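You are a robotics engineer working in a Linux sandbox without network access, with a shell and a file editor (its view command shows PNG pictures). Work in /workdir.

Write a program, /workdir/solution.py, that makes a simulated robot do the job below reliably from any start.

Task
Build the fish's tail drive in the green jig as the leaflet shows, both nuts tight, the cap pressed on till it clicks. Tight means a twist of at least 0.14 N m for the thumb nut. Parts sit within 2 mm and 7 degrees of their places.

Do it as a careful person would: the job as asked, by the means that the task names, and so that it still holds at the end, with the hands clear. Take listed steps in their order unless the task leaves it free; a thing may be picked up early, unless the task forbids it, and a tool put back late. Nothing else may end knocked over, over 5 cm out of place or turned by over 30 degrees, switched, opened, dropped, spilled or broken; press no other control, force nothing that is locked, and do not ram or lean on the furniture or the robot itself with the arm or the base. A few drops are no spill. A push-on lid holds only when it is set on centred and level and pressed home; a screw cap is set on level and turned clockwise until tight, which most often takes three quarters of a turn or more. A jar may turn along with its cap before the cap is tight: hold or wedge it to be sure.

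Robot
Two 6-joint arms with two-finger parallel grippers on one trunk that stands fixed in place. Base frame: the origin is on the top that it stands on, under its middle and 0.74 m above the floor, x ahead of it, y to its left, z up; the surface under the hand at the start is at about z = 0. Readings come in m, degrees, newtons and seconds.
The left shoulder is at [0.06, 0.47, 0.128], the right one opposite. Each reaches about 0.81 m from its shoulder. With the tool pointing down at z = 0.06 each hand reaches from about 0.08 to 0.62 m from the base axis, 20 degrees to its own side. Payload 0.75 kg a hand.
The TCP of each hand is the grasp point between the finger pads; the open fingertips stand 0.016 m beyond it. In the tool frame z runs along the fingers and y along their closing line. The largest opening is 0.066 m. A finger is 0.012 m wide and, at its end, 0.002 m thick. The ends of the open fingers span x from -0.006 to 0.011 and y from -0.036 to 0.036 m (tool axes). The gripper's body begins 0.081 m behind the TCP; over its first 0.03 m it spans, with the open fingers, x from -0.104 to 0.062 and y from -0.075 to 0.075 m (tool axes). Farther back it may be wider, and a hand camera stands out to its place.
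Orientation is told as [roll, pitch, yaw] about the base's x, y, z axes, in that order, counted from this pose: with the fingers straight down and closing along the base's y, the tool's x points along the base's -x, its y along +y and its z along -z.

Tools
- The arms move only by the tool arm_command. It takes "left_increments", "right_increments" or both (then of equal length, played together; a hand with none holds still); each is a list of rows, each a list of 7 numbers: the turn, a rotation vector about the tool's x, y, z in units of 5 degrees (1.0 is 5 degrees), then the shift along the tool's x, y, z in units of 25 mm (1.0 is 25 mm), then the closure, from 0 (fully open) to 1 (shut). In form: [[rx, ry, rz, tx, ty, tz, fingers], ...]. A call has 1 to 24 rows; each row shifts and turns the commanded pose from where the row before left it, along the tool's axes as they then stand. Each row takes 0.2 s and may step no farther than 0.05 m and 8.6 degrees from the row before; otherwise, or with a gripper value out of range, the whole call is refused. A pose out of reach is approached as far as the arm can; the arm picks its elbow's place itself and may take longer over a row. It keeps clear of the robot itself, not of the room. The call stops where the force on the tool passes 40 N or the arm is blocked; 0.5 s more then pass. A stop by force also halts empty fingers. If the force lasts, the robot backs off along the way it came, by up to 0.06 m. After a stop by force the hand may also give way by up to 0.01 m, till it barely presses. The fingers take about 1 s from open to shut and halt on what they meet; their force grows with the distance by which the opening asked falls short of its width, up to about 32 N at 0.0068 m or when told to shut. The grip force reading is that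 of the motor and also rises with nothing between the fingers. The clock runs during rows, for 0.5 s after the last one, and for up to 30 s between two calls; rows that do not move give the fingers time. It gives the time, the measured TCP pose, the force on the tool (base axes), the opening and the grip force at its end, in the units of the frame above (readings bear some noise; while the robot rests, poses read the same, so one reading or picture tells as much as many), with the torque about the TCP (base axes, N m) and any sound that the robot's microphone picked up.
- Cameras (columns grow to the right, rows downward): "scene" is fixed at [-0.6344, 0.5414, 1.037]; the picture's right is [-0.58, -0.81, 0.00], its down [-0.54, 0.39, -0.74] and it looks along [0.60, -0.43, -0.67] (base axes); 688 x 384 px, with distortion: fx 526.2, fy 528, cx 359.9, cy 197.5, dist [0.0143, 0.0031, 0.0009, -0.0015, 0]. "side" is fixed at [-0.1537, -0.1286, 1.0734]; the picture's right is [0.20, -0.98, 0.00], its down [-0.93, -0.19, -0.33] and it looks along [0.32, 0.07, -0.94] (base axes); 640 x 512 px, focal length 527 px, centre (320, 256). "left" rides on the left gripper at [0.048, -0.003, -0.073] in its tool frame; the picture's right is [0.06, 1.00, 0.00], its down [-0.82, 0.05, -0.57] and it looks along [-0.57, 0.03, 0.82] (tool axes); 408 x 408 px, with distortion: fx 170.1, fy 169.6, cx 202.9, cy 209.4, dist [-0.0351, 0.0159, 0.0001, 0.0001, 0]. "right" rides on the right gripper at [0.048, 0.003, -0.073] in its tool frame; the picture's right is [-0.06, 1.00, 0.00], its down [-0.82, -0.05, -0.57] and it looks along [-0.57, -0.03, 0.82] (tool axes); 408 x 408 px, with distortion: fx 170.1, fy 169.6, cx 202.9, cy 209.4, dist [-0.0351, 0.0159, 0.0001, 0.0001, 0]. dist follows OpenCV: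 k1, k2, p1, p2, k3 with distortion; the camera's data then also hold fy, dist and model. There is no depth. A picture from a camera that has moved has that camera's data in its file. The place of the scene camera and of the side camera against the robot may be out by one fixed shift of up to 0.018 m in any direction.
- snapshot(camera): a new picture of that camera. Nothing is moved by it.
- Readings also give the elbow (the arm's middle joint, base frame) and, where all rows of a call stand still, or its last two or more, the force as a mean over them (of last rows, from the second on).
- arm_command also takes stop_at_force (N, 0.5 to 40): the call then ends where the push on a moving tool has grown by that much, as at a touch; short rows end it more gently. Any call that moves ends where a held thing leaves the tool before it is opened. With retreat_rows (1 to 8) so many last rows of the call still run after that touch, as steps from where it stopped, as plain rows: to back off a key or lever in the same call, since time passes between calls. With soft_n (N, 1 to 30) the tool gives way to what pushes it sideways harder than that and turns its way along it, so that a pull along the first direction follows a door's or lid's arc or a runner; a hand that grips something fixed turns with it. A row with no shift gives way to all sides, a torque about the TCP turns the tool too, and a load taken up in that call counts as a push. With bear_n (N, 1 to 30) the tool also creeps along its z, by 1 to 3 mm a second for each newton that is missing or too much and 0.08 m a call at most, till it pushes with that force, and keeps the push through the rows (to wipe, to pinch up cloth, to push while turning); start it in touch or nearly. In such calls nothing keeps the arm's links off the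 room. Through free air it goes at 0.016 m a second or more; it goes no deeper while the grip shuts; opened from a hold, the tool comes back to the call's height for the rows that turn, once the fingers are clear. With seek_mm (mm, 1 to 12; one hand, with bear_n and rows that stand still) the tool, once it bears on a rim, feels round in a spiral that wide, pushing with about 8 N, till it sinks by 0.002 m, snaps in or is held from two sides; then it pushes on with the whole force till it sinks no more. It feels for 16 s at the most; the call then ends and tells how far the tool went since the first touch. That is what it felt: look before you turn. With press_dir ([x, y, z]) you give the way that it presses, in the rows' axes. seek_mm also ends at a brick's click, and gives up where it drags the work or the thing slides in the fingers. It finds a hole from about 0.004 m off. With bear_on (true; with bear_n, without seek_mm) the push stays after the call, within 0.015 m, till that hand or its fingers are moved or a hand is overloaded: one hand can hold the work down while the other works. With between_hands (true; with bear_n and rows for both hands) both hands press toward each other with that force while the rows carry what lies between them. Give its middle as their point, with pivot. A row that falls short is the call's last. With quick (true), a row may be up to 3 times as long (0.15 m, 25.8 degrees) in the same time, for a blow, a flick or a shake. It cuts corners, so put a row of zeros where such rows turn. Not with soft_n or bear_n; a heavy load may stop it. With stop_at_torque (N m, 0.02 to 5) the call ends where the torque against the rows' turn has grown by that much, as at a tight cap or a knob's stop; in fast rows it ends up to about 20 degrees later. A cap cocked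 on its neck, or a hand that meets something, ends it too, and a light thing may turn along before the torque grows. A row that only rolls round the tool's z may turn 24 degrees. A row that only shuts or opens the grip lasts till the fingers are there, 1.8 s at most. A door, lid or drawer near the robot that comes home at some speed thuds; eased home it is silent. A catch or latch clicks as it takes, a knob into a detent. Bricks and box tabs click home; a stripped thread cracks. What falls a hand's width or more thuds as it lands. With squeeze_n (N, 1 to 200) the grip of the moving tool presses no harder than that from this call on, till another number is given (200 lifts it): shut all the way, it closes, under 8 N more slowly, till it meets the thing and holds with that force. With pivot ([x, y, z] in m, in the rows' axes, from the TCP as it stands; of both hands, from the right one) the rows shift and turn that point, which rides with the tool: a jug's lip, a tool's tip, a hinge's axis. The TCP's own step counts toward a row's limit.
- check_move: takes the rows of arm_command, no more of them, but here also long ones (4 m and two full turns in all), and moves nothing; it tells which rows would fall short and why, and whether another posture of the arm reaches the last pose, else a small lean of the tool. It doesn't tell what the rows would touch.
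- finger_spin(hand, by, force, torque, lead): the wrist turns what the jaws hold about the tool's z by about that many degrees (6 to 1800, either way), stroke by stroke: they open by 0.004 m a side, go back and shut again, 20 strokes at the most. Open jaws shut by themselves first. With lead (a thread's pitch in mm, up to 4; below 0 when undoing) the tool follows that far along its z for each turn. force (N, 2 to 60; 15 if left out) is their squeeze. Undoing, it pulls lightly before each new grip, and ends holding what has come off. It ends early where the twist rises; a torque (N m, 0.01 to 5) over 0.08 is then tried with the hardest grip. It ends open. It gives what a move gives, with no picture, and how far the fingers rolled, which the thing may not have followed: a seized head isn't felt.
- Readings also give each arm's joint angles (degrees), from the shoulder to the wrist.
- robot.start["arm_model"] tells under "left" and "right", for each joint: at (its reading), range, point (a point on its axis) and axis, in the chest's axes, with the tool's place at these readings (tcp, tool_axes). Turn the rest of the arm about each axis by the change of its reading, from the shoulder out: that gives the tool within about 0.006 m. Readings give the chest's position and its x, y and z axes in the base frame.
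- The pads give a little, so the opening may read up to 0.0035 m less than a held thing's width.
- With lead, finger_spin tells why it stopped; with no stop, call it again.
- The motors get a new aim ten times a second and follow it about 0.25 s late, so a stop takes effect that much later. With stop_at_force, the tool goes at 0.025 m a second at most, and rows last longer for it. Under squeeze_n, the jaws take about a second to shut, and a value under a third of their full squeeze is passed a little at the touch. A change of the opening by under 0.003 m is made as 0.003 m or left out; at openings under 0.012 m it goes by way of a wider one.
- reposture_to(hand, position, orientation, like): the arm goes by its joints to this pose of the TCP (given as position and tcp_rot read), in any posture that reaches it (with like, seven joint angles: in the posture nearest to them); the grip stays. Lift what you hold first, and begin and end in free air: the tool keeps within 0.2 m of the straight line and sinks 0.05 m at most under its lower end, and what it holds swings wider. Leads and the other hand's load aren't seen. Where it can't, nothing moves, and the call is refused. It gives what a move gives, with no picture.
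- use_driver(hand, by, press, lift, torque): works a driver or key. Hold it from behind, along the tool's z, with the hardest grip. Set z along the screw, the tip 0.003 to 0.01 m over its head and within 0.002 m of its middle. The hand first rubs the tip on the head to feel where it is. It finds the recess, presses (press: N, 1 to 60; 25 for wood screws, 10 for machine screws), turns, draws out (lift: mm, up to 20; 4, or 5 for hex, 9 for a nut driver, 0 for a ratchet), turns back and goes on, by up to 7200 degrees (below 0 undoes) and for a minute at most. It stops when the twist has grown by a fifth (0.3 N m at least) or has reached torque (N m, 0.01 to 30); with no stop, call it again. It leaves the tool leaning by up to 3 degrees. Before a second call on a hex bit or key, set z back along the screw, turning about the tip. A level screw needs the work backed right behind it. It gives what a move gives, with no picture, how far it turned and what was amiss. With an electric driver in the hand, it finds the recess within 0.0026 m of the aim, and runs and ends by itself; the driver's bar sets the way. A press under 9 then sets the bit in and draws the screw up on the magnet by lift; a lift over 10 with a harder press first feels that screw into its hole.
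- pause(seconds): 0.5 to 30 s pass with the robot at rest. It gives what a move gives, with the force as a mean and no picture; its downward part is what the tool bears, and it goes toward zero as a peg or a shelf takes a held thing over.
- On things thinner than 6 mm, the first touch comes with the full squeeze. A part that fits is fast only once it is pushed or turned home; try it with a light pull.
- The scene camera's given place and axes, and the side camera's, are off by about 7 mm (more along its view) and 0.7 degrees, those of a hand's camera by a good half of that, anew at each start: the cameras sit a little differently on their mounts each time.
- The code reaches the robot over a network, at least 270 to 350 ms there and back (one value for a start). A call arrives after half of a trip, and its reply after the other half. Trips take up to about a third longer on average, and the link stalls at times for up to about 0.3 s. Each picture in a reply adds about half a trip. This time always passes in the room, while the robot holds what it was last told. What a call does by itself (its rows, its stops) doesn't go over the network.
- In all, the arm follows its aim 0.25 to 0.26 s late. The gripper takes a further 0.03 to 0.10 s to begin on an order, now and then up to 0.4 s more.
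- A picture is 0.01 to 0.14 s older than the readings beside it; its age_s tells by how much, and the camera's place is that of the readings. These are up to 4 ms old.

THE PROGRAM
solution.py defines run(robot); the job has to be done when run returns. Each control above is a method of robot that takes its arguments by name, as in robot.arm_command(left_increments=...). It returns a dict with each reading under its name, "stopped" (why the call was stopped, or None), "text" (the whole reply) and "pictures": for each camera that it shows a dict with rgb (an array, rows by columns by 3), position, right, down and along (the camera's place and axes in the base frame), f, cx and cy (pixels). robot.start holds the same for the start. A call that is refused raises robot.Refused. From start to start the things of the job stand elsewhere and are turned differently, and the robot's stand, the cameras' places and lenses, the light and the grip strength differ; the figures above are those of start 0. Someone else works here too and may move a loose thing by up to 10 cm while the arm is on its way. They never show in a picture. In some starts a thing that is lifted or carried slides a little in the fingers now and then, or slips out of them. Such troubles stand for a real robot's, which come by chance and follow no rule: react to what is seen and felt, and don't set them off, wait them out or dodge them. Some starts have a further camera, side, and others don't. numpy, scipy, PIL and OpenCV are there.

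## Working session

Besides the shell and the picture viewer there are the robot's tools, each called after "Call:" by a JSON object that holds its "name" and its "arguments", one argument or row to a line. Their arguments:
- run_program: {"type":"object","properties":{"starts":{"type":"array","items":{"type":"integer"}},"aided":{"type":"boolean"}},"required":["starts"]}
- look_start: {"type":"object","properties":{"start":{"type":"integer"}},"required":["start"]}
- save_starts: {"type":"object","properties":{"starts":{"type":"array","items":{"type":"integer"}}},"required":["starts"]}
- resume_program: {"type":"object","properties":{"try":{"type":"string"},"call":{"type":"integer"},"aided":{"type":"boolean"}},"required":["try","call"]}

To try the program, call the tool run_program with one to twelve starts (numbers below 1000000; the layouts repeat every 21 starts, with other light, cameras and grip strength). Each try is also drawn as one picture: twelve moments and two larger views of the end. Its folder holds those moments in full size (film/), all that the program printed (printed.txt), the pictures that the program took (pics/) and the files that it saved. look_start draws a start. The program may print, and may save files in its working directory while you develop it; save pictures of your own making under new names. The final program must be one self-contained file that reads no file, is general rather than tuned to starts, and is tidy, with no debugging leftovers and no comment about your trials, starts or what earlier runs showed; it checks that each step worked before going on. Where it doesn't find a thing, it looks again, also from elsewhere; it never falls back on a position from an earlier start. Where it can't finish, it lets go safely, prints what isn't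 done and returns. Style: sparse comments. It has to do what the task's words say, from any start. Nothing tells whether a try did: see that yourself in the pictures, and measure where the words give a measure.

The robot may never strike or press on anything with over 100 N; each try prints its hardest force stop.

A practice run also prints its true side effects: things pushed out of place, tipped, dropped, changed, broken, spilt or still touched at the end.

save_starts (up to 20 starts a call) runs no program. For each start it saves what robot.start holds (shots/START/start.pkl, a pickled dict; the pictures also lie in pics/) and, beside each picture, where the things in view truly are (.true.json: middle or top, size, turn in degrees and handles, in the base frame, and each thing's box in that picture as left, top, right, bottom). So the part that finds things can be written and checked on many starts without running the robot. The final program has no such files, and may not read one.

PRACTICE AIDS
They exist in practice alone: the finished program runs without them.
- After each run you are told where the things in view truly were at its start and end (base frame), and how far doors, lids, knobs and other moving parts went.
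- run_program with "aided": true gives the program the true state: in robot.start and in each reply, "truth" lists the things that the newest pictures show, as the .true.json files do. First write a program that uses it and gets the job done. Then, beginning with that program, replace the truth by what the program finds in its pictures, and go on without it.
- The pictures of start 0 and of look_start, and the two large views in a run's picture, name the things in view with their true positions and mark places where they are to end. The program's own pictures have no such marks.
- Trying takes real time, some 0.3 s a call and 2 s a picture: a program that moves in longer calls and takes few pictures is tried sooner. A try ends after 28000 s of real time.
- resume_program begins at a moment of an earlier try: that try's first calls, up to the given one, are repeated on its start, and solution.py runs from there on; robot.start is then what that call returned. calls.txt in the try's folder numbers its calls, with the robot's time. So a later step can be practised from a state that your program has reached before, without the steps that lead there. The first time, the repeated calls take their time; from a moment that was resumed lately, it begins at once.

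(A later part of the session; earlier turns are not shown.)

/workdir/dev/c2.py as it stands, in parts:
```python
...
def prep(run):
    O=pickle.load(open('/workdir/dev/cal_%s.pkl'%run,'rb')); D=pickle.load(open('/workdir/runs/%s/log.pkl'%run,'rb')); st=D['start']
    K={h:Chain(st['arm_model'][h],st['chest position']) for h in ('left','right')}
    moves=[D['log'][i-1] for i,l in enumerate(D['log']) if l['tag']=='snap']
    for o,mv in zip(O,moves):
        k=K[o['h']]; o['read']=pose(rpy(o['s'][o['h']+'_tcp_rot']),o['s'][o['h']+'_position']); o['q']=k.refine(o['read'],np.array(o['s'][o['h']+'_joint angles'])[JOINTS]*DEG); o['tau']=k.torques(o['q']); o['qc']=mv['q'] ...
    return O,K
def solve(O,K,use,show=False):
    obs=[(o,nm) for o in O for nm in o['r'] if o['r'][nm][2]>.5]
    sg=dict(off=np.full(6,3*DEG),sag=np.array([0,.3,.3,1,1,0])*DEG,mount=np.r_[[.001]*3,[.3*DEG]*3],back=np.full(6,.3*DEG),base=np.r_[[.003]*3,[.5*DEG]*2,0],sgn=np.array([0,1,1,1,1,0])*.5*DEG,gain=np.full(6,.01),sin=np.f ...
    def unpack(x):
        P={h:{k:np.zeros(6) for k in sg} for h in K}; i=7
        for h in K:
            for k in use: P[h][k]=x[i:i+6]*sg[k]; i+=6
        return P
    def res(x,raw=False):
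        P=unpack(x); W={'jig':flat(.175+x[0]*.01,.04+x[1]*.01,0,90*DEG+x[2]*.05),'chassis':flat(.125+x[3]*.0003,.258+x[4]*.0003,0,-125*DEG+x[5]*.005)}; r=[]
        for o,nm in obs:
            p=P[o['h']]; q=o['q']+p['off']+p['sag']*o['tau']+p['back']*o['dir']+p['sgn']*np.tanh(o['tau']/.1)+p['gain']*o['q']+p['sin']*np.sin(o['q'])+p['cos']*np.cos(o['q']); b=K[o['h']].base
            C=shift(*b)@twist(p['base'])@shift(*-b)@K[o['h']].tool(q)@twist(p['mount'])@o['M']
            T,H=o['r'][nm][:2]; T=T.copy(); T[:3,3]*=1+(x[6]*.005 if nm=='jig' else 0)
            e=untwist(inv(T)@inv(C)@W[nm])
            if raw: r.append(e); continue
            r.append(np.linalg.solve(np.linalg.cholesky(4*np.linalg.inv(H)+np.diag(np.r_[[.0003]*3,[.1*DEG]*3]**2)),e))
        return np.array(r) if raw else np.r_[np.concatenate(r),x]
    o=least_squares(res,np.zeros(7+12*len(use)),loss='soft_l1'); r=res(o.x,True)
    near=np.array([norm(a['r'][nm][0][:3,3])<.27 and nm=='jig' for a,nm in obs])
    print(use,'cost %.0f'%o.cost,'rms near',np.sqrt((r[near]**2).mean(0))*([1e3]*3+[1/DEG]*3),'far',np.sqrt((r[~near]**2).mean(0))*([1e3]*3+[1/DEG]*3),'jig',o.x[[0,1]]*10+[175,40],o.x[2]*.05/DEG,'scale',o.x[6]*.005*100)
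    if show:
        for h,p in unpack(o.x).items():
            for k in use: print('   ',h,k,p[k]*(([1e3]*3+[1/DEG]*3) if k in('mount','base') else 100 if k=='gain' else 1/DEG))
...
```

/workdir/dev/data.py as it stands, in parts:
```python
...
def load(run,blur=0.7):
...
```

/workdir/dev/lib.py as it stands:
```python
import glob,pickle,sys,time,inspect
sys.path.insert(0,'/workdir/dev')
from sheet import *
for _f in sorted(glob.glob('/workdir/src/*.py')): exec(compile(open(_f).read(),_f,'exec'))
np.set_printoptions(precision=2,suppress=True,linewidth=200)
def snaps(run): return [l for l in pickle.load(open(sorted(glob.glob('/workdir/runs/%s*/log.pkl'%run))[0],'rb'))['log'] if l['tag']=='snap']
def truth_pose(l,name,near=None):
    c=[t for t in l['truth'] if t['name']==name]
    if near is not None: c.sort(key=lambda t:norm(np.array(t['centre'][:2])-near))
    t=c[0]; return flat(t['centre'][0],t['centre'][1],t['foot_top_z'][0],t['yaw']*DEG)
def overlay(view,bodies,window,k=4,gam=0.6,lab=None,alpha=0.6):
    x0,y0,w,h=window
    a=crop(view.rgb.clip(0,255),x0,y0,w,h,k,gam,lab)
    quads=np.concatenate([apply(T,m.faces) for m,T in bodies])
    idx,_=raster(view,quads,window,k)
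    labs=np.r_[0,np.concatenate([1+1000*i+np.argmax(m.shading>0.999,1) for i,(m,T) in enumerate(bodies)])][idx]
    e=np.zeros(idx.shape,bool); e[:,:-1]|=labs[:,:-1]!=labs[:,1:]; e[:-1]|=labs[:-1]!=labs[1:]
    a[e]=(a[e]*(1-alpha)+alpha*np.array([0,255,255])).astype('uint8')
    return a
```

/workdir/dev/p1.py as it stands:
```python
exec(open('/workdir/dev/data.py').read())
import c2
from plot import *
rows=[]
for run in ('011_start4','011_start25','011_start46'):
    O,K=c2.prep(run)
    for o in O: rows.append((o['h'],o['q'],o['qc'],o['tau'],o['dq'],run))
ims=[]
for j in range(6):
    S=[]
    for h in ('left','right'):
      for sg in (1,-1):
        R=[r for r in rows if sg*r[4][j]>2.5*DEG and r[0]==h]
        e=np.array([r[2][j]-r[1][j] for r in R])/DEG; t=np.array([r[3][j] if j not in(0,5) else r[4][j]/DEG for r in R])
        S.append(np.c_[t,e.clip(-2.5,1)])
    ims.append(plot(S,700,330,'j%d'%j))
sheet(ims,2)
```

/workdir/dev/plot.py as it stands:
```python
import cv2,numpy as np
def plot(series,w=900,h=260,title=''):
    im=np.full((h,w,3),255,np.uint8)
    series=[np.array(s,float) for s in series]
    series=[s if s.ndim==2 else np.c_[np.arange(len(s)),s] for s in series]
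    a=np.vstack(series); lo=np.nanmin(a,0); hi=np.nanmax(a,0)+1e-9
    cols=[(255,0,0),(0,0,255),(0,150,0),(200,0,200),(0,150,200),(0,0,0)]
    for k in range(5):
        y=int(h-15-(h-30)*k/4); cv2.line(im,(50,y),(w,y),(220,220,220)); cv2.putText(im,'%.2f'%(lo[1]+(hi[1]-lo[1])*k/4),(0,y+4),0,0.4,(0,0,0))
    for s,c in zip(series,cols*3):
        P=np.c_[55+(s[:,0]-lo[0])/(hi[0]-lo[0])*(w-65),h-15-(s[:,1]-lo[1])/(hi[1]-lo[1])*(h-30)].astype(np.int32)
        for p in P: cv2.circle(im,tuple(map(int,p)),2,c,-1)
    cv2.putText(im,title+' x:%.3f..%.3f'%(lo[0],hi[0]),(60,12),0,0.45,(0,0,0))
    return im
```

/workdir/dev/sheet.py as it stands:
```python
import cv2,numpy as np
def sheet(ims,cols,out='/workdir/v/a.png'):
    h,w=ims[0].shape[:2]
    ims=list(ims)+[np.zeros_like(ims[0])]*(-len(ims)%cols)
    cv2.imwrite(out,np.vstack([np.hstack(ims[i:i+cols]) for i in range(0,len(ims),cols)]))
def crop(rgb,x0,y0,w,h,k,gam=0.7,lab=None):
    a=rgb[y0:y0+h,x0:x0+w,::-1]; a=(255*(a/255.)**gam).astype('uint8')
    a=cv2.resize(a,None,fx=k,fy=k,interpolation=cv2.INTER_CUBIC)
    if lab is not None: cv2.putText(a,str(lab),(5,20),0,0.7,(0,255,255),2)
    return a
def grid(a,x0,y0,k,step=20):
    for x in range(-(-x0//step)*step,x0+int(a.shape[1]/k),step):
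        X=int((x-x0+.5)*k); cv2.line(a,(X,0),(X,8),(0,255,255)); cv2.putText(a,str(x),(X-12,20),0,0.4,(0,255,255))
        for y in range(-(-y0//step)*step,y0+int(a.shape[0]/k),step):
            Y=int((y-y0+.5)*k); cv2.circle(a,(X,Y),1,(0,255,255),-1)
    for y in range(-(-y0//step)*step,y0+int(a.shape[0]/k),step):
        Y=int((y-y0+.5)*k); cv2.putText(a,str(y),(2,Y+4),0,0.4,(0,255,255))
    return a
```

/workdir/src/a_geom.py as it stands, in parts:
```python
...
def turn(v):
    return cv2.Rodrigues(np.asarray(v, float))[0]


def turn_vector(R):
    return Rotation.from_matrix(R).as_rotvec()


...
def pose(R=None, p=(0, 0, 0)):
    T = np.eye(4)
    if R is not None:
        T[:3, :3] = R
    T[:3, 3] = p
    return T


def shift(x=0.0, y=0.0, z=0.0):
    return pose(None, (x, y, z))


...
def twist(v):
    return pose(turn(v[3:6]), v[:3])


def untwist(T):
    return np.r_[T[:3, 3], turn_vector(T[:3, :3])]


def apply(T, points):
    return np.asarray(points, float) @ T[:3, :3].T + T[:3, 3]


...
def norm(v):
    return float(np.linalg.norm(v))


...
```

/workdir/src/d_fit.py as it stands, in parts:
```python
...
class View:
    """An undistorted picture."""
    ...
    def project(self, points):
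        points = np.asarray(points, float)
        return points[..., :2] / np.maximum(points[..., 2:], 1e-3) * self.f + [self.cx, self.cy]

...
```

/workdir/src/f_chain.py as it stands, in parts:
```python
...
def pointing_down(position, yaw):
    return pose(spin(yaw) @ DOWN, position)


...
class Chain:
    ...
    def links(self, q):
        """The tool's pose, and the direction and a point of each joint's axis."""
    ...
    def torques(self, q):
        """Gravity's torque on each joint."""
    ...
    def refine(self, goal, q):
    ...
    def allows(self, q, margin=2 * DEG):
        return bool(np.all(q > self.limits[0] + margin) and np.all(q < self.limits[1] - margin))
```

```bash
cd /workdir; export OMP_NUM_THREADS=1 OPENBLAS_NUM_THREADS=1; cat >> dev/c2.py <<'E'
E
python - <<'E'
import re
s=open('/workdir/dev/c2.py').read()
s=s.replace("    if show:\n","    if show==2:\n        for (a,nm),e in zip(obs,r):\n            T,H=a['r'][nm][:2]; print(a['h'],nm,'%.3f'%norm(T[:3,3]),e*([1e3]*3+[1/DEG]*3),'sd',np.sqrt(np.diag(np.linalg.inv(H)))*([1e3]*3+[1/DEG]*3),'%.2f'%a['r'][nm][2])\n    if show:\n")
open('/workdir/dev/c2.py','w').write(s)
E
python -c "
import sys; sys.path.insert(0,'/workdir/dev')
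import c2
O,K=c2.prep('011_start46'); c2.solve(O,K,['off','sag','mount'],2)"; python dev/p1.py
```

```text
['off', 'sag', 'mount'] cost 182 rms near [0.69 0.94 2.53 0.43 0.56 0.27] far [0.63 0.42 0.6  0.34 0.18 0.07] jig [168.71  48.98] -0.15448621156887082 scale 0.3470906662389048
left chassis 0.325 [ 0.62  0.31 -0.3   0.18 -0.34  0.05] sd [0.11 0.07 0.28 0.18 0.16 0.05] 0.88
left chassis 0.300 [-0.08 -0.13 -0.06 -0.01  0.13 -0.01] sd [0.08 0.06 0.22 0.18 0.17 0.05] 0.85
left chassis 0.336 [-0.36 -0.24  0.05 -0.02  0.1   0.05] sd [0.25 0.1  0.41 0.21 0.23 0.06] 0.88
left chassis 0.306 [-0.05 -0.32  0.04  0.02  0.1  -0.05] sd [0.06 0.06 0.26 0.18 0.2  0.05] 0.84
left jig 0.331 [-1.25 -0.15 -1.45 -0.31  0.19  0.01] sd [0.2  0.13 0.44 0.44 0.17 0.07] 0.79
left chassis 0.305 [ 0.11 -0.3  -0.22 -0.04 -0.05 -0.04] sd [0.08 0.04 0.24 0.12 0.15 0.04] 0.86
left chassis 0.332 [-0.03  0.02 -0.88  0.06  0.29 -0.06] sd [0.06 0.06 0.27 0.12 0.16 0.05] 0.84
left jig 0.341 [ 0.01  0.07  0.4  -0.31 -0.18 -0.1 ] sd [0.11 0.11 0.3  0.61 0.39 0.09] 0.69
left chassis 0.346 [ 0.27 -0.18  0.17  0.26  0.34  0.08] sd [0.14 0.1  0.54 0.31 0.36 0.1 ] 0.88
left jig 0.239 [-0.17 -0.18  0.11 -0.24 -0.26 -0.07] sd [0.07 0.06 0.11 0.31 0.17 0.04] 0.71
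left chassis 0.330 [ 0.54  0.44  0.72 -0.75 -0.05 -0.1 ] sd [0.24 0.21 0.35 0.28 0.18 0.1 ] 0.71
left jig 0.173 [ 0.96  0.69 -3.71 -0.27 -1.9  -0.36] sd [0.16 0.05 0.18 0.33 0.17 0.05] 0.63
left chassis 0.297 [-0.17 -0.09 -0.43  0.02  0.05 -0.11] sd [0.36 0.43 0.38 0.23 0.16 0.15] 0.85
left jig 0.208 [-0.07 -0.36  0.17 -0.18 -0.12 -0.  ] sd [0.05 0.06 0.15 0.25 0.15 0.05] 0.75
left jig 0.186 [ 0.11  0.02  0.   -0.07  0.09 -0.02] sd [0.04 0.03 0.07 0.15 0.08 0.02] 0.67
left jig 0.223 [-0.27  0.33  0.15 -0.22  0.13 -0.04] sd [0.05 0.04 0.1  0.22 0.12 0.03] 0.69
left jig 0.220 [-0.12 -0.15  0.15  0.07 -0.11  0.01] sd [0.07 0.05 0.1  0.24 0.14 0.04] 0.75
left jig 0.206 [ 0.2  -0.54 -0.11 -0.31  0.01 -0.02] sd [0.07 0.04 0.12 0.17 0.11 0.03] 0.73
left jig 0.210 [ 0.06 -0.3  -0.07 -0.15  0.08  0.03] sd [0.05 0.04 0.08 0.22 0.11 0.03] 0.77
left jig 0.199 [ 0.16 -0.13  0.11 -0.19 -0.12 -0.01] sd [0.08 0.06 0.1  0.34 0.16 0.04] 0.67
left jig 0.195 [-1.99  3.24 -8.9   0.39  0.54  0.36] sd [0.11 0.1  0.49 0.6  0.32 0.08] 0.53
left jig 0.218 [0.19 0.04 0.01 0.1  0.34 0.1 ] sd [0.05 0.09 0.15 0.43 0.15 0.06] 0.63
left jig 0.207 [-3.16  3.08 -9.66 -1.11  1.1   0.63] sd [0.16 0.11 0.43 0.59 0.28 0.09] 0.60
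left jig 0.202 [ 0.3  -0.09  0.15 -0.37  0.41  0.12] sd [0.06 0.07 0.15 0.25 0.16 0.06] 0.72
left jig 0.182 [ 0.16 -0.16  0.23 -0.09  0.16 -0.  ] sd [0.06 0.04 0.07 0.23 0.12 0.03] 0.75
left jig 0.206 [-0.02 -0.13 -0.18  0.08  0.42  0.03] sd [0.04 0.07 0.12 0.35 0.11 0.04] 0.67
left jig 0.196 [-0.09 -0.09 -0.11 -0.21  0.08  0.07] sd [0.06 0.04 0.08 0.19 0.1  0.03] 0.77
left jig 0.211 [-1.18  2.47 -6.11 -1.3   1.72  1.15] sd [0.09 0.11 0.34 0.54 0.27 0.07] 0.63
left jig 0.220 [ 0.04 -0.16 -0.04 -0.13 -0.11  0.03] sd [0.07 0.06 0.09 0.16 0.12 0.05] 0.82
left chassis 0.322 [-0.36 -0.42 -0.15  0.8   0.15 -0.  ] sd [0.27 0.98 0.76 0.39 0.31 0.4 ] 0.90
left jig 0.249 [-0.13 -0.16 -0.03 -0.13 -0.28 -0.03] sd [0.08 0.06 0.13 0.35 0.19 0.04] 0.71
left chassis 0.338 [ 0.58  0.46  0.66 -0.29 -0.06 -0.04] sd [0.22 0.19 0.33 0.27 0.17 0.1 ] 0.66
left jig 0.302 [ 0.1   0.14  0.36 -0.38  0.03 -0.02] sd [0.07 0.07 0.17 0.38 0.22 0.05] 0.66
right jig 0.235 [-0.01  0.01 -0.01  0.14  0.07 -0.14] sd [0.05 0.04 0.07 0.22 0.12 0.02] 0.76
right jig 0.214 [ 0.02 -0.15  0.06  0.23  0.5   0.02] sd [0.04 0.05 0.1  0.27 0.1  0.03] 0.72
right jig 0.190 [ 0.38 -0.15  0.04 -0.04  0.26 -0.03] sd [0.03 0.03 0.07 0.18 0.07 0.02] 0.75
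right jig 0.196 [ 0.14  0.03  0.1   0.13 -0.05 -0.06] sd [0.04 0.02 0.05 0.11 0.07 0.02] 0.84
right jig 0.205 [-0.14  0.16  0.36 -0.06  0.07  0.03] sd [0.05 0.04 0.1  0.14 0.08 0.03] 0.85
right jig 0.218 [-0.06 -0.09 -0.02  0.   -0.12  0.01] sd [0.06 0.05 0.11 0.2  0.1  0.03] 0.80
right jig 0.199 [ 0.23 -0.16  0.25  0.18  0.09 -0.04] sd [0.05 0.05 0.14 0.2  0.09 0.04] 0.81
right jig 0.234 [-0.17  0.06 -0.45 -0.07 -0.18  0.05] sd [0.08 0.07 0.21 0.38 0.12 0.05] 0.73
right jig 0.197 [-0.19 -0.44  0.21  0.27 -0.21  0.02] sd [0.03 0.04 0.08 0.22 0.07 0.03] 0.77
right chassis 0.326 [-1.91 -1.18 -1.15 -0.38  0.   -0.08] sd [0.45 0.47 0.43 0.2  0.12 0.11] 0.90
right jig 0.192 [-0.06  0.32 -0.18 -0.04 -0.29  0.03] sd [0.03 0.06 0.08 0.18 0.07 0.04] 0.67
right chassis 0.326 [-0.08 -0.45 -0.4   0.   -0.31  0.14] sd [0.27 0.48 0.34 0.18 0.13 0.16] 0.89
right jig 0.245 [ 0.09  0.91 -1.19  0.04 -0.35  0.09] sd [0.08 0.11 0.22 0.26 0.13 0.06] 0.71
right jig 0.207 [ 0.03  0.2  -0.08  0.67 -0.19  0.14] sd [0.05 0.07 0.15 0.33 0.12 0.04] 0.66
right jig 0.204 [-0.08  0.06 -0.18  0.73 -0.22  0.1 ] sd [0.05 0.07 0.13 0.33 0.11 0.04] 0.69
right jig 0.222 [-0.77  2.36 -4.75  1.43  1.6   0.79] sd [0.1  0.23 0.48 0.42 0.29 0.14] 0.71
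right jig 0.223 [-0.02  0.57  0.11  0.26 -0.18  0.11] sd [0.1  0.48 0.68 0.34 0.33 0.21] 0.76
right jig 0.208 [ 0.62 -0.02 -0.04 -0.06  0.17 -0.07] sd [0.08 0.09 0.15 0.16 0.13 0.06] 0.72
right jig 0.221 [ 0.    0.46 -0.47 -0.17 -0.38 -0.1 ] sd [0.07 0.06 0.14 0.16 0.11 0.04] 0.66
right jig 0.250 [-0.2  -0.06 -0.25  0.03 -0.04 -0.11] sd [0.08 0.08 0.11 0.17 0.15 0.08] 0.75
right jig 0.213 [ 0.59  0.02  0.03  0.12  0.12 -0.09] sd [0.05 0.07 0.07 0.12 0.08 0.05] 0.79
right jig 0.230 [ 0.16  0.03 -0.01  0.01  0.13 -0.07] sd [0.05 0.04 0.07 0.21 0.12 0.02] 0.74
right jig 0.323 [-0.37  0.56  0.22  0.24  0.12 -0.04] sd [0.1  0.12 0.34 0.4  0.19 0.06] 0.65
    left off [-0.   -0.45  0.38  1.05 -1.87  4.08]
    left sag [ 0.    0.05 -0.03  0.37  0.88  0.  ]
    left mount [-1.29  0.23  1.49  0.16 -0.09 -0.02]
    right off [ 1.16  0.7   0.05 -3.62 -0.92 -1.14]
    right sag [ 0.   -0.05 -0.16 -0.41 -0.37 -0.  ]
    right mount [-1.4   0.23  0.02  0.05 -0.17 -0.01]
```

View /workdir/v/a.png

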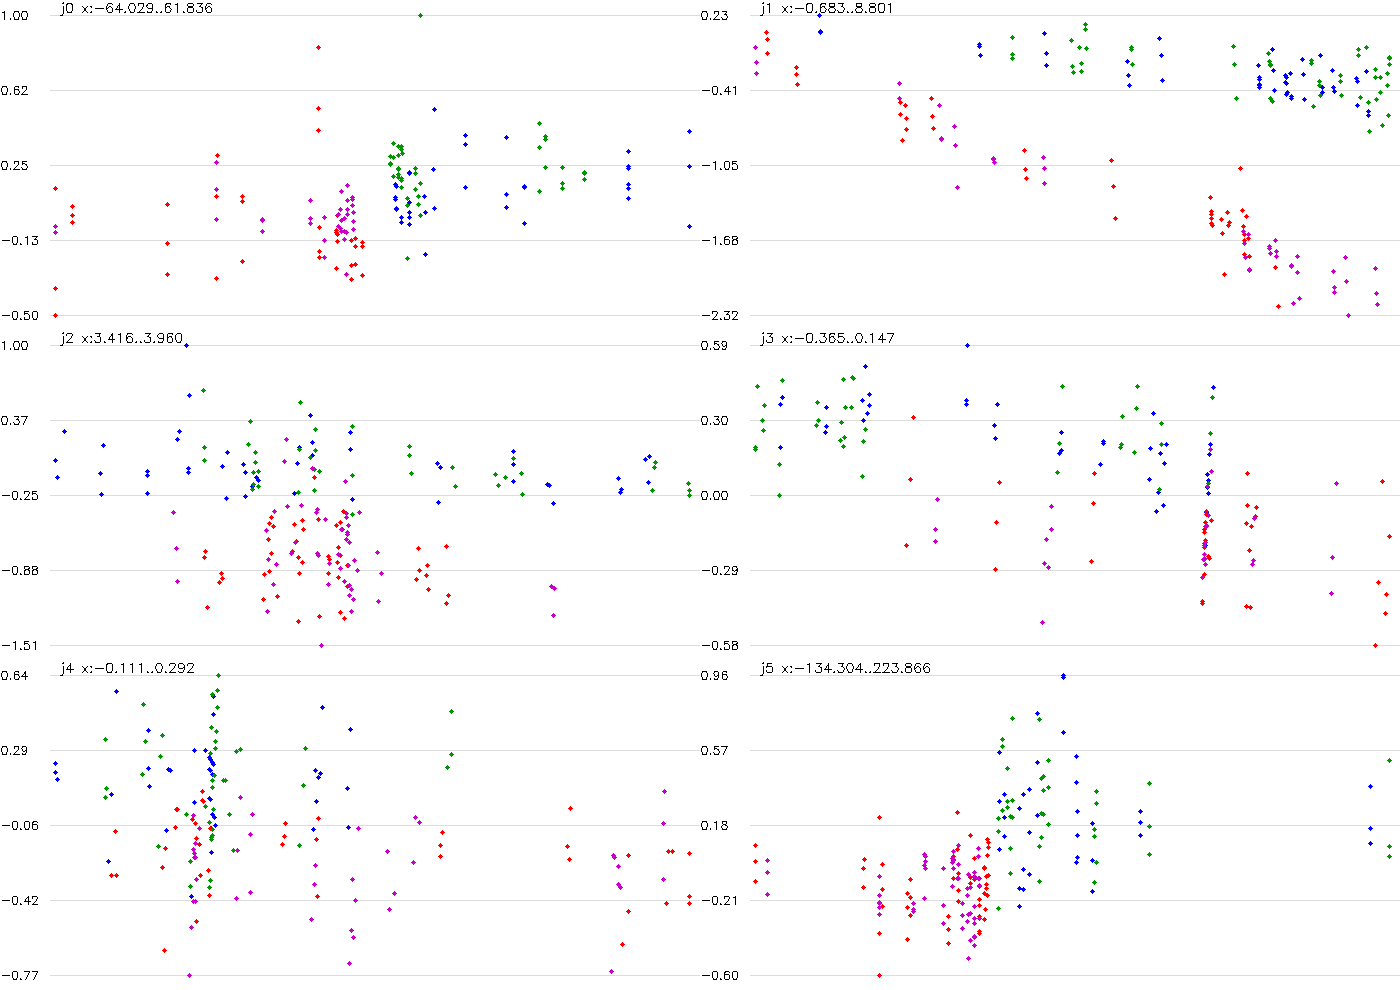

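```bash
cd /workdir; cat > dev/g1.py <<'E'
exec(open('/workdir/dev/lib.py').read())
ims=[]
for k in (0,1,2,3,5,6,7,9):
    st=pickle.load(open('/workdir/shots/%d/start.pkl'%k,'rb'))
    for cam in ('scene','side'):
        if cam not in st['pictures']: continue
        v=View(st['pictures'][cam]); 
        for h in ('right',):
            c=v.project(apply(inv(v.given),np.add(st[h+'_position'],[0,0,.09]))).astype(int)
            x0,y0=np.clip(c[0]-55,0,v.w-110),np.clip(c[1]-55,0,v.h-110)
            ims.append(crop(v.rgb.clip(0,255),x0,y0,110,110,4,0.45,'%d %s'%(k,cam)))
sheet(ims[:12],4)
E
python dev/g1.py
```

```text
(no output)
```

View /workdir/v/a.png

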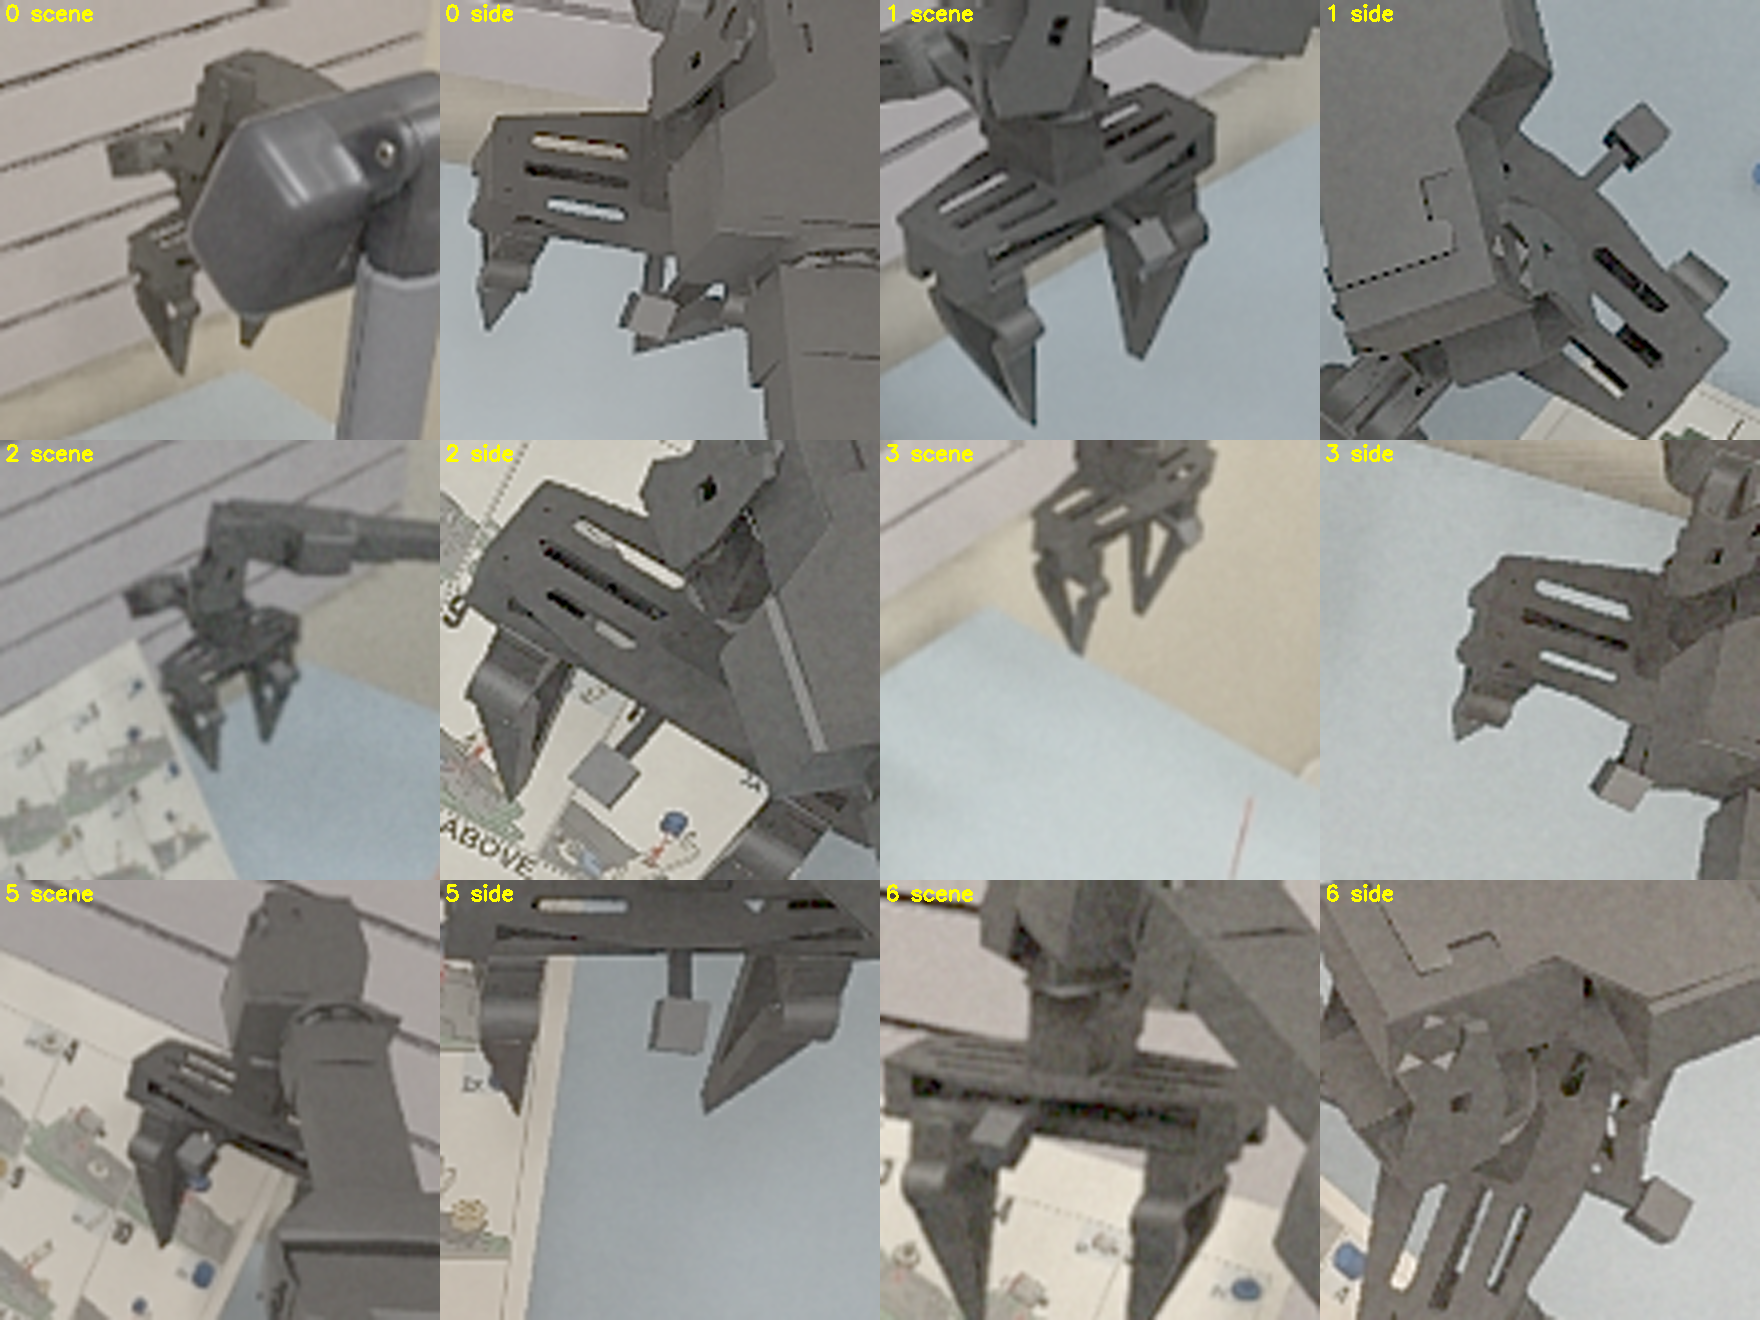

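```bash
cd /workdir; cat > src/g_arm.py <<'E'


# ---------------------------------------------------------------- arms

OPEN = 66 * MM
# Spread of an arm's errors: joint offsets, joint sag for each N m, and the tool's pose on the wrist.
ARM_ERRORS = np.r_[np.array([1.5, 1.5, 1.5, 3, 3, 3, 0.001, 0.1, 0.2, 0.7, 0.7, 0.001]) * DEG,
                   np.array([0.5, 0.4, 1.0]) * MM, np.full(3, 0.2 * DEG)]


class Trouble(Exception):
    """A step did not work out."""


class Arm:
    """Tracks the pose an arm was told to hold, and the pose at which its tool truly is."""

    def __init__(self, rig, hand):
        self.rig, self.hand = rig, hand
        start = rig.robot.start
        self.chain = Chain(start['arm_model'][hand], start['chest position'])
        self.errors, self.play = np.zeros(18), np.zeros((2, 6))
        self.take(start)
        self.mount = inv(self.read) @ View(start['pictures'][hand]).given
        self.closure, self.load = 1 - min(self.gap / OPEN, 1), None
        self.lose_aim()

    def take(self, reply):
        angles = Rotation.from_euler('xyz', reply[self.hand + '_tcp_rot'], degrees=True)
        self.read = pose(angles.as_matrix() @ DOWN, reply[self.hand + '_position'])
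        q = np.array(reply[self.hand + '_joint angles'])[JOINTS] * DEG
        exact = self.chain.refine(self.read, q)
        self.q = exact if exact is not None and np.abs(exact - q).max() < DEG else q
        self.gap = reply[self.hand + '_finger_gap']
        self.force = np.array(reply[self.hand + '_ft_force'])

    def true(self, q, errors=None):
        errors = self.errors if errors is None else errors
        return self.chain.tool(q + errors[:6] + errors[6:12] * self.chain.torques(q)) @ twist(errors[12:])

    @property
    def tool(self):
        return self.true(self.q)

    def joints(self, goal, near=None):
        """The readings at which the tool truly has that pose, or None."""
        goal = goal @ inv(twist(self.errors[12:]))
        q = self.chain.solve(goal) if near is None else self.chain.refine(goal, near + self.errors[:6])
        if q is None:
            return None
        q = q - self.errors[:6] - self.errors[6:12] * self.chain.torques(q)
        return q if self.chain.allows(q) else None

    def lag(self, q, direction):
        """How far each joint's aim leads its reading when it moves that way, or is best left at rest (0)."""
        load = self.chain.torques(q)[1]
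        middle = np.array([0, -0.12 - 0.125 * load, -0.45, 0, 0, 0]) * DEG + self.play.mean(0)
        width = np.array([0.14, 0.15 + 0.08 * abs(load), 0.42, 0.18, 0.22, 0.25]) * DEG
        return middle + direction * (width + (self.play[1] - self.play[0]) / 2)

    def lose_aim(self):
        self.aim_q = self.q + self.lag(self.q, 0)
        self.aim, self.synced = self.chain.tool(self.aim_q), False

    def sync(self):
        """Makes the aim known again; for free air only."""
        if not self.synced:
            self.aim_q = self.q + self.lag(self.q, 0)
            self.aim = self.chain.tool(self.aim_q)
            angles = Rotation.from_matrix(self.aim[:3, :3] @ DOWN).as_euler('xyz', degrees=True)
            self.rig.call('reposture_to', hand=self.hand, position=self.aim[:3, 3].tolist(),
                          orientation=angles.tolist(), like=np.insert(self.q / DEG, 2, 0).tolist())
            self.synced = True

    def rows(self, aims):
        rows, last = [], self.aim
        for q in aims:
            T = self.chain.tool(q)
            step = untwist(inv(last) @ T)
            rows.append([*(step[3:] / (5 * DEG)).tolist(), *(step[:3] / 0.025).tolist(), float(self.closure)])
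            last = T
        return rows

    def send(self, aims, **options):
        """One row for each set of joint aims."""
        for first in range(0, len(aims), 24):
            batch = aims[first:first + 24]
            reply = self.rig.call('arm_command', **{self.hand + '_increments': self.rows(batch)}, **options)
            fault = reply['stopped'] or next((key for key in reply if 'out of reach' in key), None)
            if fault:
                self.lose_aim()
                raise Trouble(f'the {self.hand} arm stopped: {fault}')
            self.aim_q, self.aim = batch[-1], self.chain.tool(batch[-1])

    def paced(self, aims, speed):
        """Rows along joint aims that start and end gently."""
        aims = np.array([self.aim_q, *aims])
        aims = np.concatenate([np.linspace(a, b, int(np.abs(b - a).max() / (4 * DEG)) + 2)[:-1]
                               for a, b in zip(aims, aims[1:])] + [aims[-1:]])
        tools = [self.chain.tool(q) for q in aims]
        steps = [untwist(inv(a) @ b) for a, b in zip(tools, tools[1:])]
        times = np.cumsum([0] + [max(norm(s[:3]) / (0.2 * speed), norm(s[3:]) / (7.5 * DEG), 1e-9) for s in steps])
        count = int(np.ceil(times[-1])) + (2 if times[-1] > 1 else 0)
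        paces = np.minimum(np.minimum(np.arange(count) + 1, count - np.arange(count)) * 0.36, 1)
        at = np.cumsum(paces) / paces.sum() * times[-1]
        return list(np.stack([np.interp(at, times, column) for column in aims.T], 1))

    def follow(self, path, speed=0.15):
        """Moves through joint readings, leading each joint by its play, and comes to rest."""
        aims, last = [], self.q
        for q in path:
            aims.append(q + self.lag(q, np.clip((q - last) / (0.1 * DEG), -1, 1)))
            last = q
        first = self.q + self.lag(self.q, np.clip((path[0] - self.q) / (0.3 * DEG), -1, 1))
        self.send([first] + self.paced([first] + aims, speed) + [aims[-1], last + self.lag(last, 0)])

    def line(self, goal):
        """Joint readings along a straight line to the goal, or None."""
        here, q, path = self.tool, self.q, []
        step = np.r_[goal[:3, 3] - here[:3, 3], turn_vector(goal[:3, :3] @ here[:3, :3].T)]
        count = int(max(norm(step[:3]) / 0.015, norm(step[3:]) / (5 * DEG))) + 1
        for part in np.arange(1, count + 1) / count:
            q = self.joints(pose(turn(step[3:] * part) @ here[:3, :3], here[:3, 3] + step[:3] * part), q)
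            if q is None:
                return None
            path.append(q)
        return path

    def straight(self, goal, speed=0.06):
        path = self.line(goal)
        if path is None:
            raise Trouble(f'out of the {self.hand} arm\'s reach')
        self.follow(path, speed)

    def miss(self, goal):
        here = self.tool
        return np.r_[goal[:3, 3] - here[:3, 3], turn_vector(goal[:3, :3] @ here[:3, :3].T)]

    def nudge(self, goal, slack):
        """One step of as few joints as will do; learns their play from what they did."""
        T, axes, points = self.chain.links(self.q)
        J = np.vstack([np.cross(axes, T[:3, 3] - points).T, axes.T]) / slack[:, None]
        miss = self.miss(goal) / slack
        # A joint that is moved at all lands some hundredths of a degree off.
        doubt = ((J * 0.045 * DEG) ** 2).sum(0)
        options = []
        for pick in range(1, 64):
            used = (pick >> np.arange(6)) & 1 > 0
            step = np.zeros(6)
            step[used] = np.linalg.lstsq(J[:, used], miss, rcond=None)[0]
            options.append((norm(J @ step - miss) ** 2 + (doubt + 0.01) @ used, pick, step))
        step = min(options)[2]
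        before, direction = self.q, np.sign(step)
        rest = before + step + self.lag(before, 0)
        push = before + step + self.lag(before, direction)
        if not direction[1]:
            # Changes of aim under a millimetre are ignored, unless they come with a larger one.
            push[1] += 0.25 * DEG
        self.send(self.paced([push], 0.03) + [push, push, rest])
        over = self.q - before - step
        stuck = np.abs(self.q - before) < 0.02 * DEG
        for j in np.flatnonzero(direction):
            change = np.clip(-0.8 * over[j], -0.15 * DEG, 0.15 * DEG) + stuck[j] * direction[j] * 0.04 * DEG
            side = int(direction[j] > 0)
            self.play[side, j] = np.clip(self.play[side, j] + change, -0.5 * DEG, 0.5 * DEG)

    def settle(self, goal, across=0.3 * MM, height=0.6 * MM, tilt=0.5 * DEG, yaw=0.5 * DEG, rounds=6):
        slack = np.array([across, across, height, tilt, tilt, yaw])
        for _ in range(rounds):
            if norm(self.miss(goal) / slack) < 1.2:
                return True
            self.nudge(goal, slack)
        return norm(self.miss(goal) / slack) < 1.2

    def set_gap(self, gap, **options):
        self.closure = float(np.clip(1 - gap / OPEN, 0, 1))
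        self.send([self.aim_q] * 2, **options)


class Rig:
    """The robot's two arms."""

    def __init__(self, robot):
        self.robot, self.reply = robot, robot.start
        self.arms = [Arm(self, hand) for hand in ('left', 'right')]

    def call(self, control, **arguments):
        try:
            self.reply = getattr(self.robot, control)(**arguments)
        except self.robot.Refused as refusal:
            raise Trouble(f'{control} was refused: {refusal}') from None
        for arm in self.arms:
            arm.take(self.reply)
        return self.reply

    def other(self, arm):
        return self.arms[arm is self.arms[0]]
E
cat > solution.py <<'E'
import sys; sys.path.insert(0,'/workdir/dev')
exec(open('/workdir/dev/lib.py').read())
U=np.r_[[1e3]*3,[1/DEG]*3]
def run(robot):
    rig=Rig(robot); rng=np.random.default_rng(0); log=[]
    for a in rig.arms: a.sync()
    for a,s in zip(rig.arms,(1,-1)):
        a.follow([a.joints(pointing_down((.25,.47*s,.26),0))])
    a=rig.arms[0]
    a.follow([a.joints(pointing_down((.19,.05,.22),0))])
    for k in range(8):
        g=pointing_down((rng.uniform(.15,.22),rng.uniform(-.03,.1),.13),rng.uniform(-2,1))
        a.follow([a.joints(shift(z=.03)@g)]); a.straight(g)
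        print('arrive',a.miss(g)*U)
        for m in range(4):
            sl=np.array([.3*MM,.3*MM,.6*MM,.5*DEG,.5*DEG,.5*DEG])
            for i in range(6):
                if norm(a.miss(g)/sl)<1.2: break
                q0=a.q; a.nudge(g,sl); print('   ',i,a.miss(g)*U,'dq',(a.q-q0)/DEG)
            if m==0:
                rig.call('pause',seconds=3); print('    wait',a.miss(g)*U)
            g=shift(z=-.002)@g; print('  down')
        print(a.play/DEG)
E

```

```text
(no output)
```

Call:
{"name": "run_program", "arguments": {
  "starts": [4],
  "aided": true
}}

```text
start 4: the program ran to its end; ended at 426 s after 207 calls; force stops 0; side effects: none; picture: runs/012_start4/film.png
truly, at the start (base frame, m): drive chassis middle [0.125, 0.258, 0.024], turned -125.0 degrees; drive motor middle [0.349, 0.408, 0.008], turned 70.0 degrees; crown gear middle [0.225, 0.255, 0.008], turned 63.0 degrees; middle gear middle [0.216, 0.433, 0.008], turned 66.0 degrees; sector gear middle [0.338, 0.046, 0.017], turned -20.0 degrees; gear bridge middle [0.03, -0.198, 0.015], turned -123.0 degrees; fin arm middle [0.247, -0.109, 0.011], turned 71.0 degrees; tail fin middle [0.19, -0.265, 0.095], turned 29.0 degrees; thumb nut middle [0.254, 0.013, 0.008], turned -12.0 degrees; thumb nut middle [0.33, -0.194, 0.008], turned -132.0 degrees; shaft cap middle [0.068, -0.343, 0.007], turned 45.0 degrees; leaflet middle [0.494, 0.081, 0.133], turned -95.0 degrees; fin stand middle [0.19, -0.265, 0.012], turned -61.0 degrees; bridge rest middle [0.029, -0.2, 0.006], turned -123.0 degrees
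truly, at the end (base frame, m): drive chassis middle [0.125, 0.258, 0.024], turned -125.0 degrees; drive motor middle [0.349, 0.408, 0.008], turned 70.0 degrees; crown gear middle [0.225, 0.255, 0.008], turned 63.0 degrees; middle gear middle [0.216, 0.433, 0.008], turned 66.0 degrees; sector gear middle [0.338, 0.046, 0.017], turned -20.0 degrees; gear bridge middle [0.03, -0.198, 0.015], turned -123.0 degrees; fin arm middle [0.247, -0.109, 0.011], turned 71.0 degrees; tail fin middle [0.19, -0.265, 0.095], turned 29.0 degrees; thumb nut middle [0.254, 0.013, 0.008], turned -12.0 degrees; thumb nut middle [0.33, -0.194, 0.008], turned -132.0 degrees; shaft cap middle [0.068, -0.343, 0.007], turned 45.0 degrees; bridge rest middle [0.029, -0.2, 0.006], turned -123.0 degrees; leaflet middle [0.494, 0.081, 0.133], turned -95.0 degrees; fin stand middle [0.19, -0.265, 0.012], turned -61.0 degrees
down
    0 [ 0.08  1.15 -0.9   0.31 -0.32 -0.02] dq [ 0.02 -0.05  0.38  0.   -0.34 -0.08]
    1 [-0.32 -0.15  0.2  -0.2  -0.25  0.08] dq [-0.    0.14 -0.   -0.2   0.34 -0.06]
    2 [-0.22  0.25 -0.7  -0.1  -0.28  0.08] dq [ 0.   -0.02 -0.14  0.06  0.08 -0.01]
    3 [-0.42  0.35  0.1  -0.01 -0.32  0.18] dq [-0.05  0.    0.15  0.06 -0.24 -0.16]
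    4 [-0.12  0.15 -0.   -0.04 -0.41  0.08] dq [-0.01 -0.02  0.01  0.08  0.06  0.08]
  down
[[-0.06 -0.5   0.43 -0.03 -0.18  0.13]
 [ 0.   -0.5   0.49 -0.09 -0.35  0.04]]
arrive [-0.4   1.08 -0.7   0.2  -0.01 -0.05]
    0 [-0.3  -0.32 -0.8  -0.11 -0.09 -0.05] dq [-0.04 -0.06  0.06  0.01  0.31 -0.04]
    1 [-0.7   0.58 -0.8   0.1  -0.01  0.05] dq [-0.01  0.04 -0.05 -0.04 -0.2  -0.1 ]
    2 [-0.8   0.58 -0.4   0.19 -0.11  0.05] dq [-0.07 -0.02  0.11  0.13 -0.15 -0.1 ]
    3 [ 0.2  -0.02  0.7  -0.13 -0.49  0.15] dq [-0.03  0.16 -0.02  0.3   0.26 -0.2 ]
    4 [-0.1  -0.52 -1.3  -0.02 -0.3  -0.15] dq [ 0.02 -0.27  0.   -0.17  0.11  0.36]
    5 [-0.   -0.32  0.3  -0.32 -0.38  0.35] dq [ 0.02  0.31 -0.14  0.01  0.15 -0.49]
    wait [-0.3  -0.02 -0.4  -0.22 -0.39  0.35]
  down
    0 [ 0.   -0.02  0.7   0.08 -0.41 -0.05] dq [-0.   -0.05  0.69  0.09 -0.92  0.37]
    1 [-0.3   0.98 -0.1   0.38 -0.32 -0.05] dq [-0.   -0.05 -0.09 -0.01 -0.18 -0.  ]
    2 [ 0.2   0.08 -1.    0.07 -0.51  0.05] dq [-0.01 -0.   -0.17  0.11  0.52 -0.14]
    3 [ 0.    0.58 -1.1   0.18 -0.41  0.15] dq [ 0.02  0.01 -0.04 -0.07 -0.1  -0.06]
    4 [-0.5   0.58 -0.3   0.08 -0.41 -0.05] dq [-0.05  0.12 -0.02 -0.03 -0.01  0.16]
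    5 [ 0.5  -0.02 -0.7  -0.04 -0.7   0.05] dq [-0.01 -0.05 -0.    0.26  0.24 -0.17]
  down
    0 [-0.    1.18 -0.5   0.47 -0.53  0.05] dq [-0.01 -0.    0.44 -0.04 -0.97 -0.  ]
    1 [-0.6  -0.52 -0.6  -0.02 -0.4  -0.25] dq [-0.02  0.   -0.03 -0.25  0.47  0.35]
    2 [-0.8   0.28  0.8  -0.11 -0.09 -0.35] dq [ 0.15  0.23 -0.06 -0.33 -0.16  0.33]
    3 [-0.3   0.28  0.5  -0.11 -0.19  0.15] dq [ 0.02 -0.02 -0.03  0.1   0.08 -0.5 ]
    4 [ 0.1   0.08  0.2  -0.12 -0.39  0.05] dq [-0.04 -0.03 -0.01  0.2   0.1   0.01]
  down
    0 [ 0.4   0.08 -0.5  -0.02 -0.3   0.15] dq [ 0.07 -0.03  0.3  -0.07 -0.39 -0.01]
    1 [-0.    0.58 -0.7   0.19 -0.21  0.15] dq [-0.02 -0.04  0.03 -0.04 -0.2  -0.01]
    2 [-0.2  -0.72  0.4  -0.42 -0.28 -0.15] dq [-0.03  0.22 -0.1  -0.08  0.48  0.29]
    3 [-0.1   0.08  0.1  -0.12 -0.29 -0.15] dq [-0.   -0.06  0.03  0.09 -0.26 -0.03]
  down
[[-0.06 -0.5   0.43 -0.04  0.1   0.35]
 [ 0.1  -0.4   0.47 -0.15 -0.5   0.01]]
```

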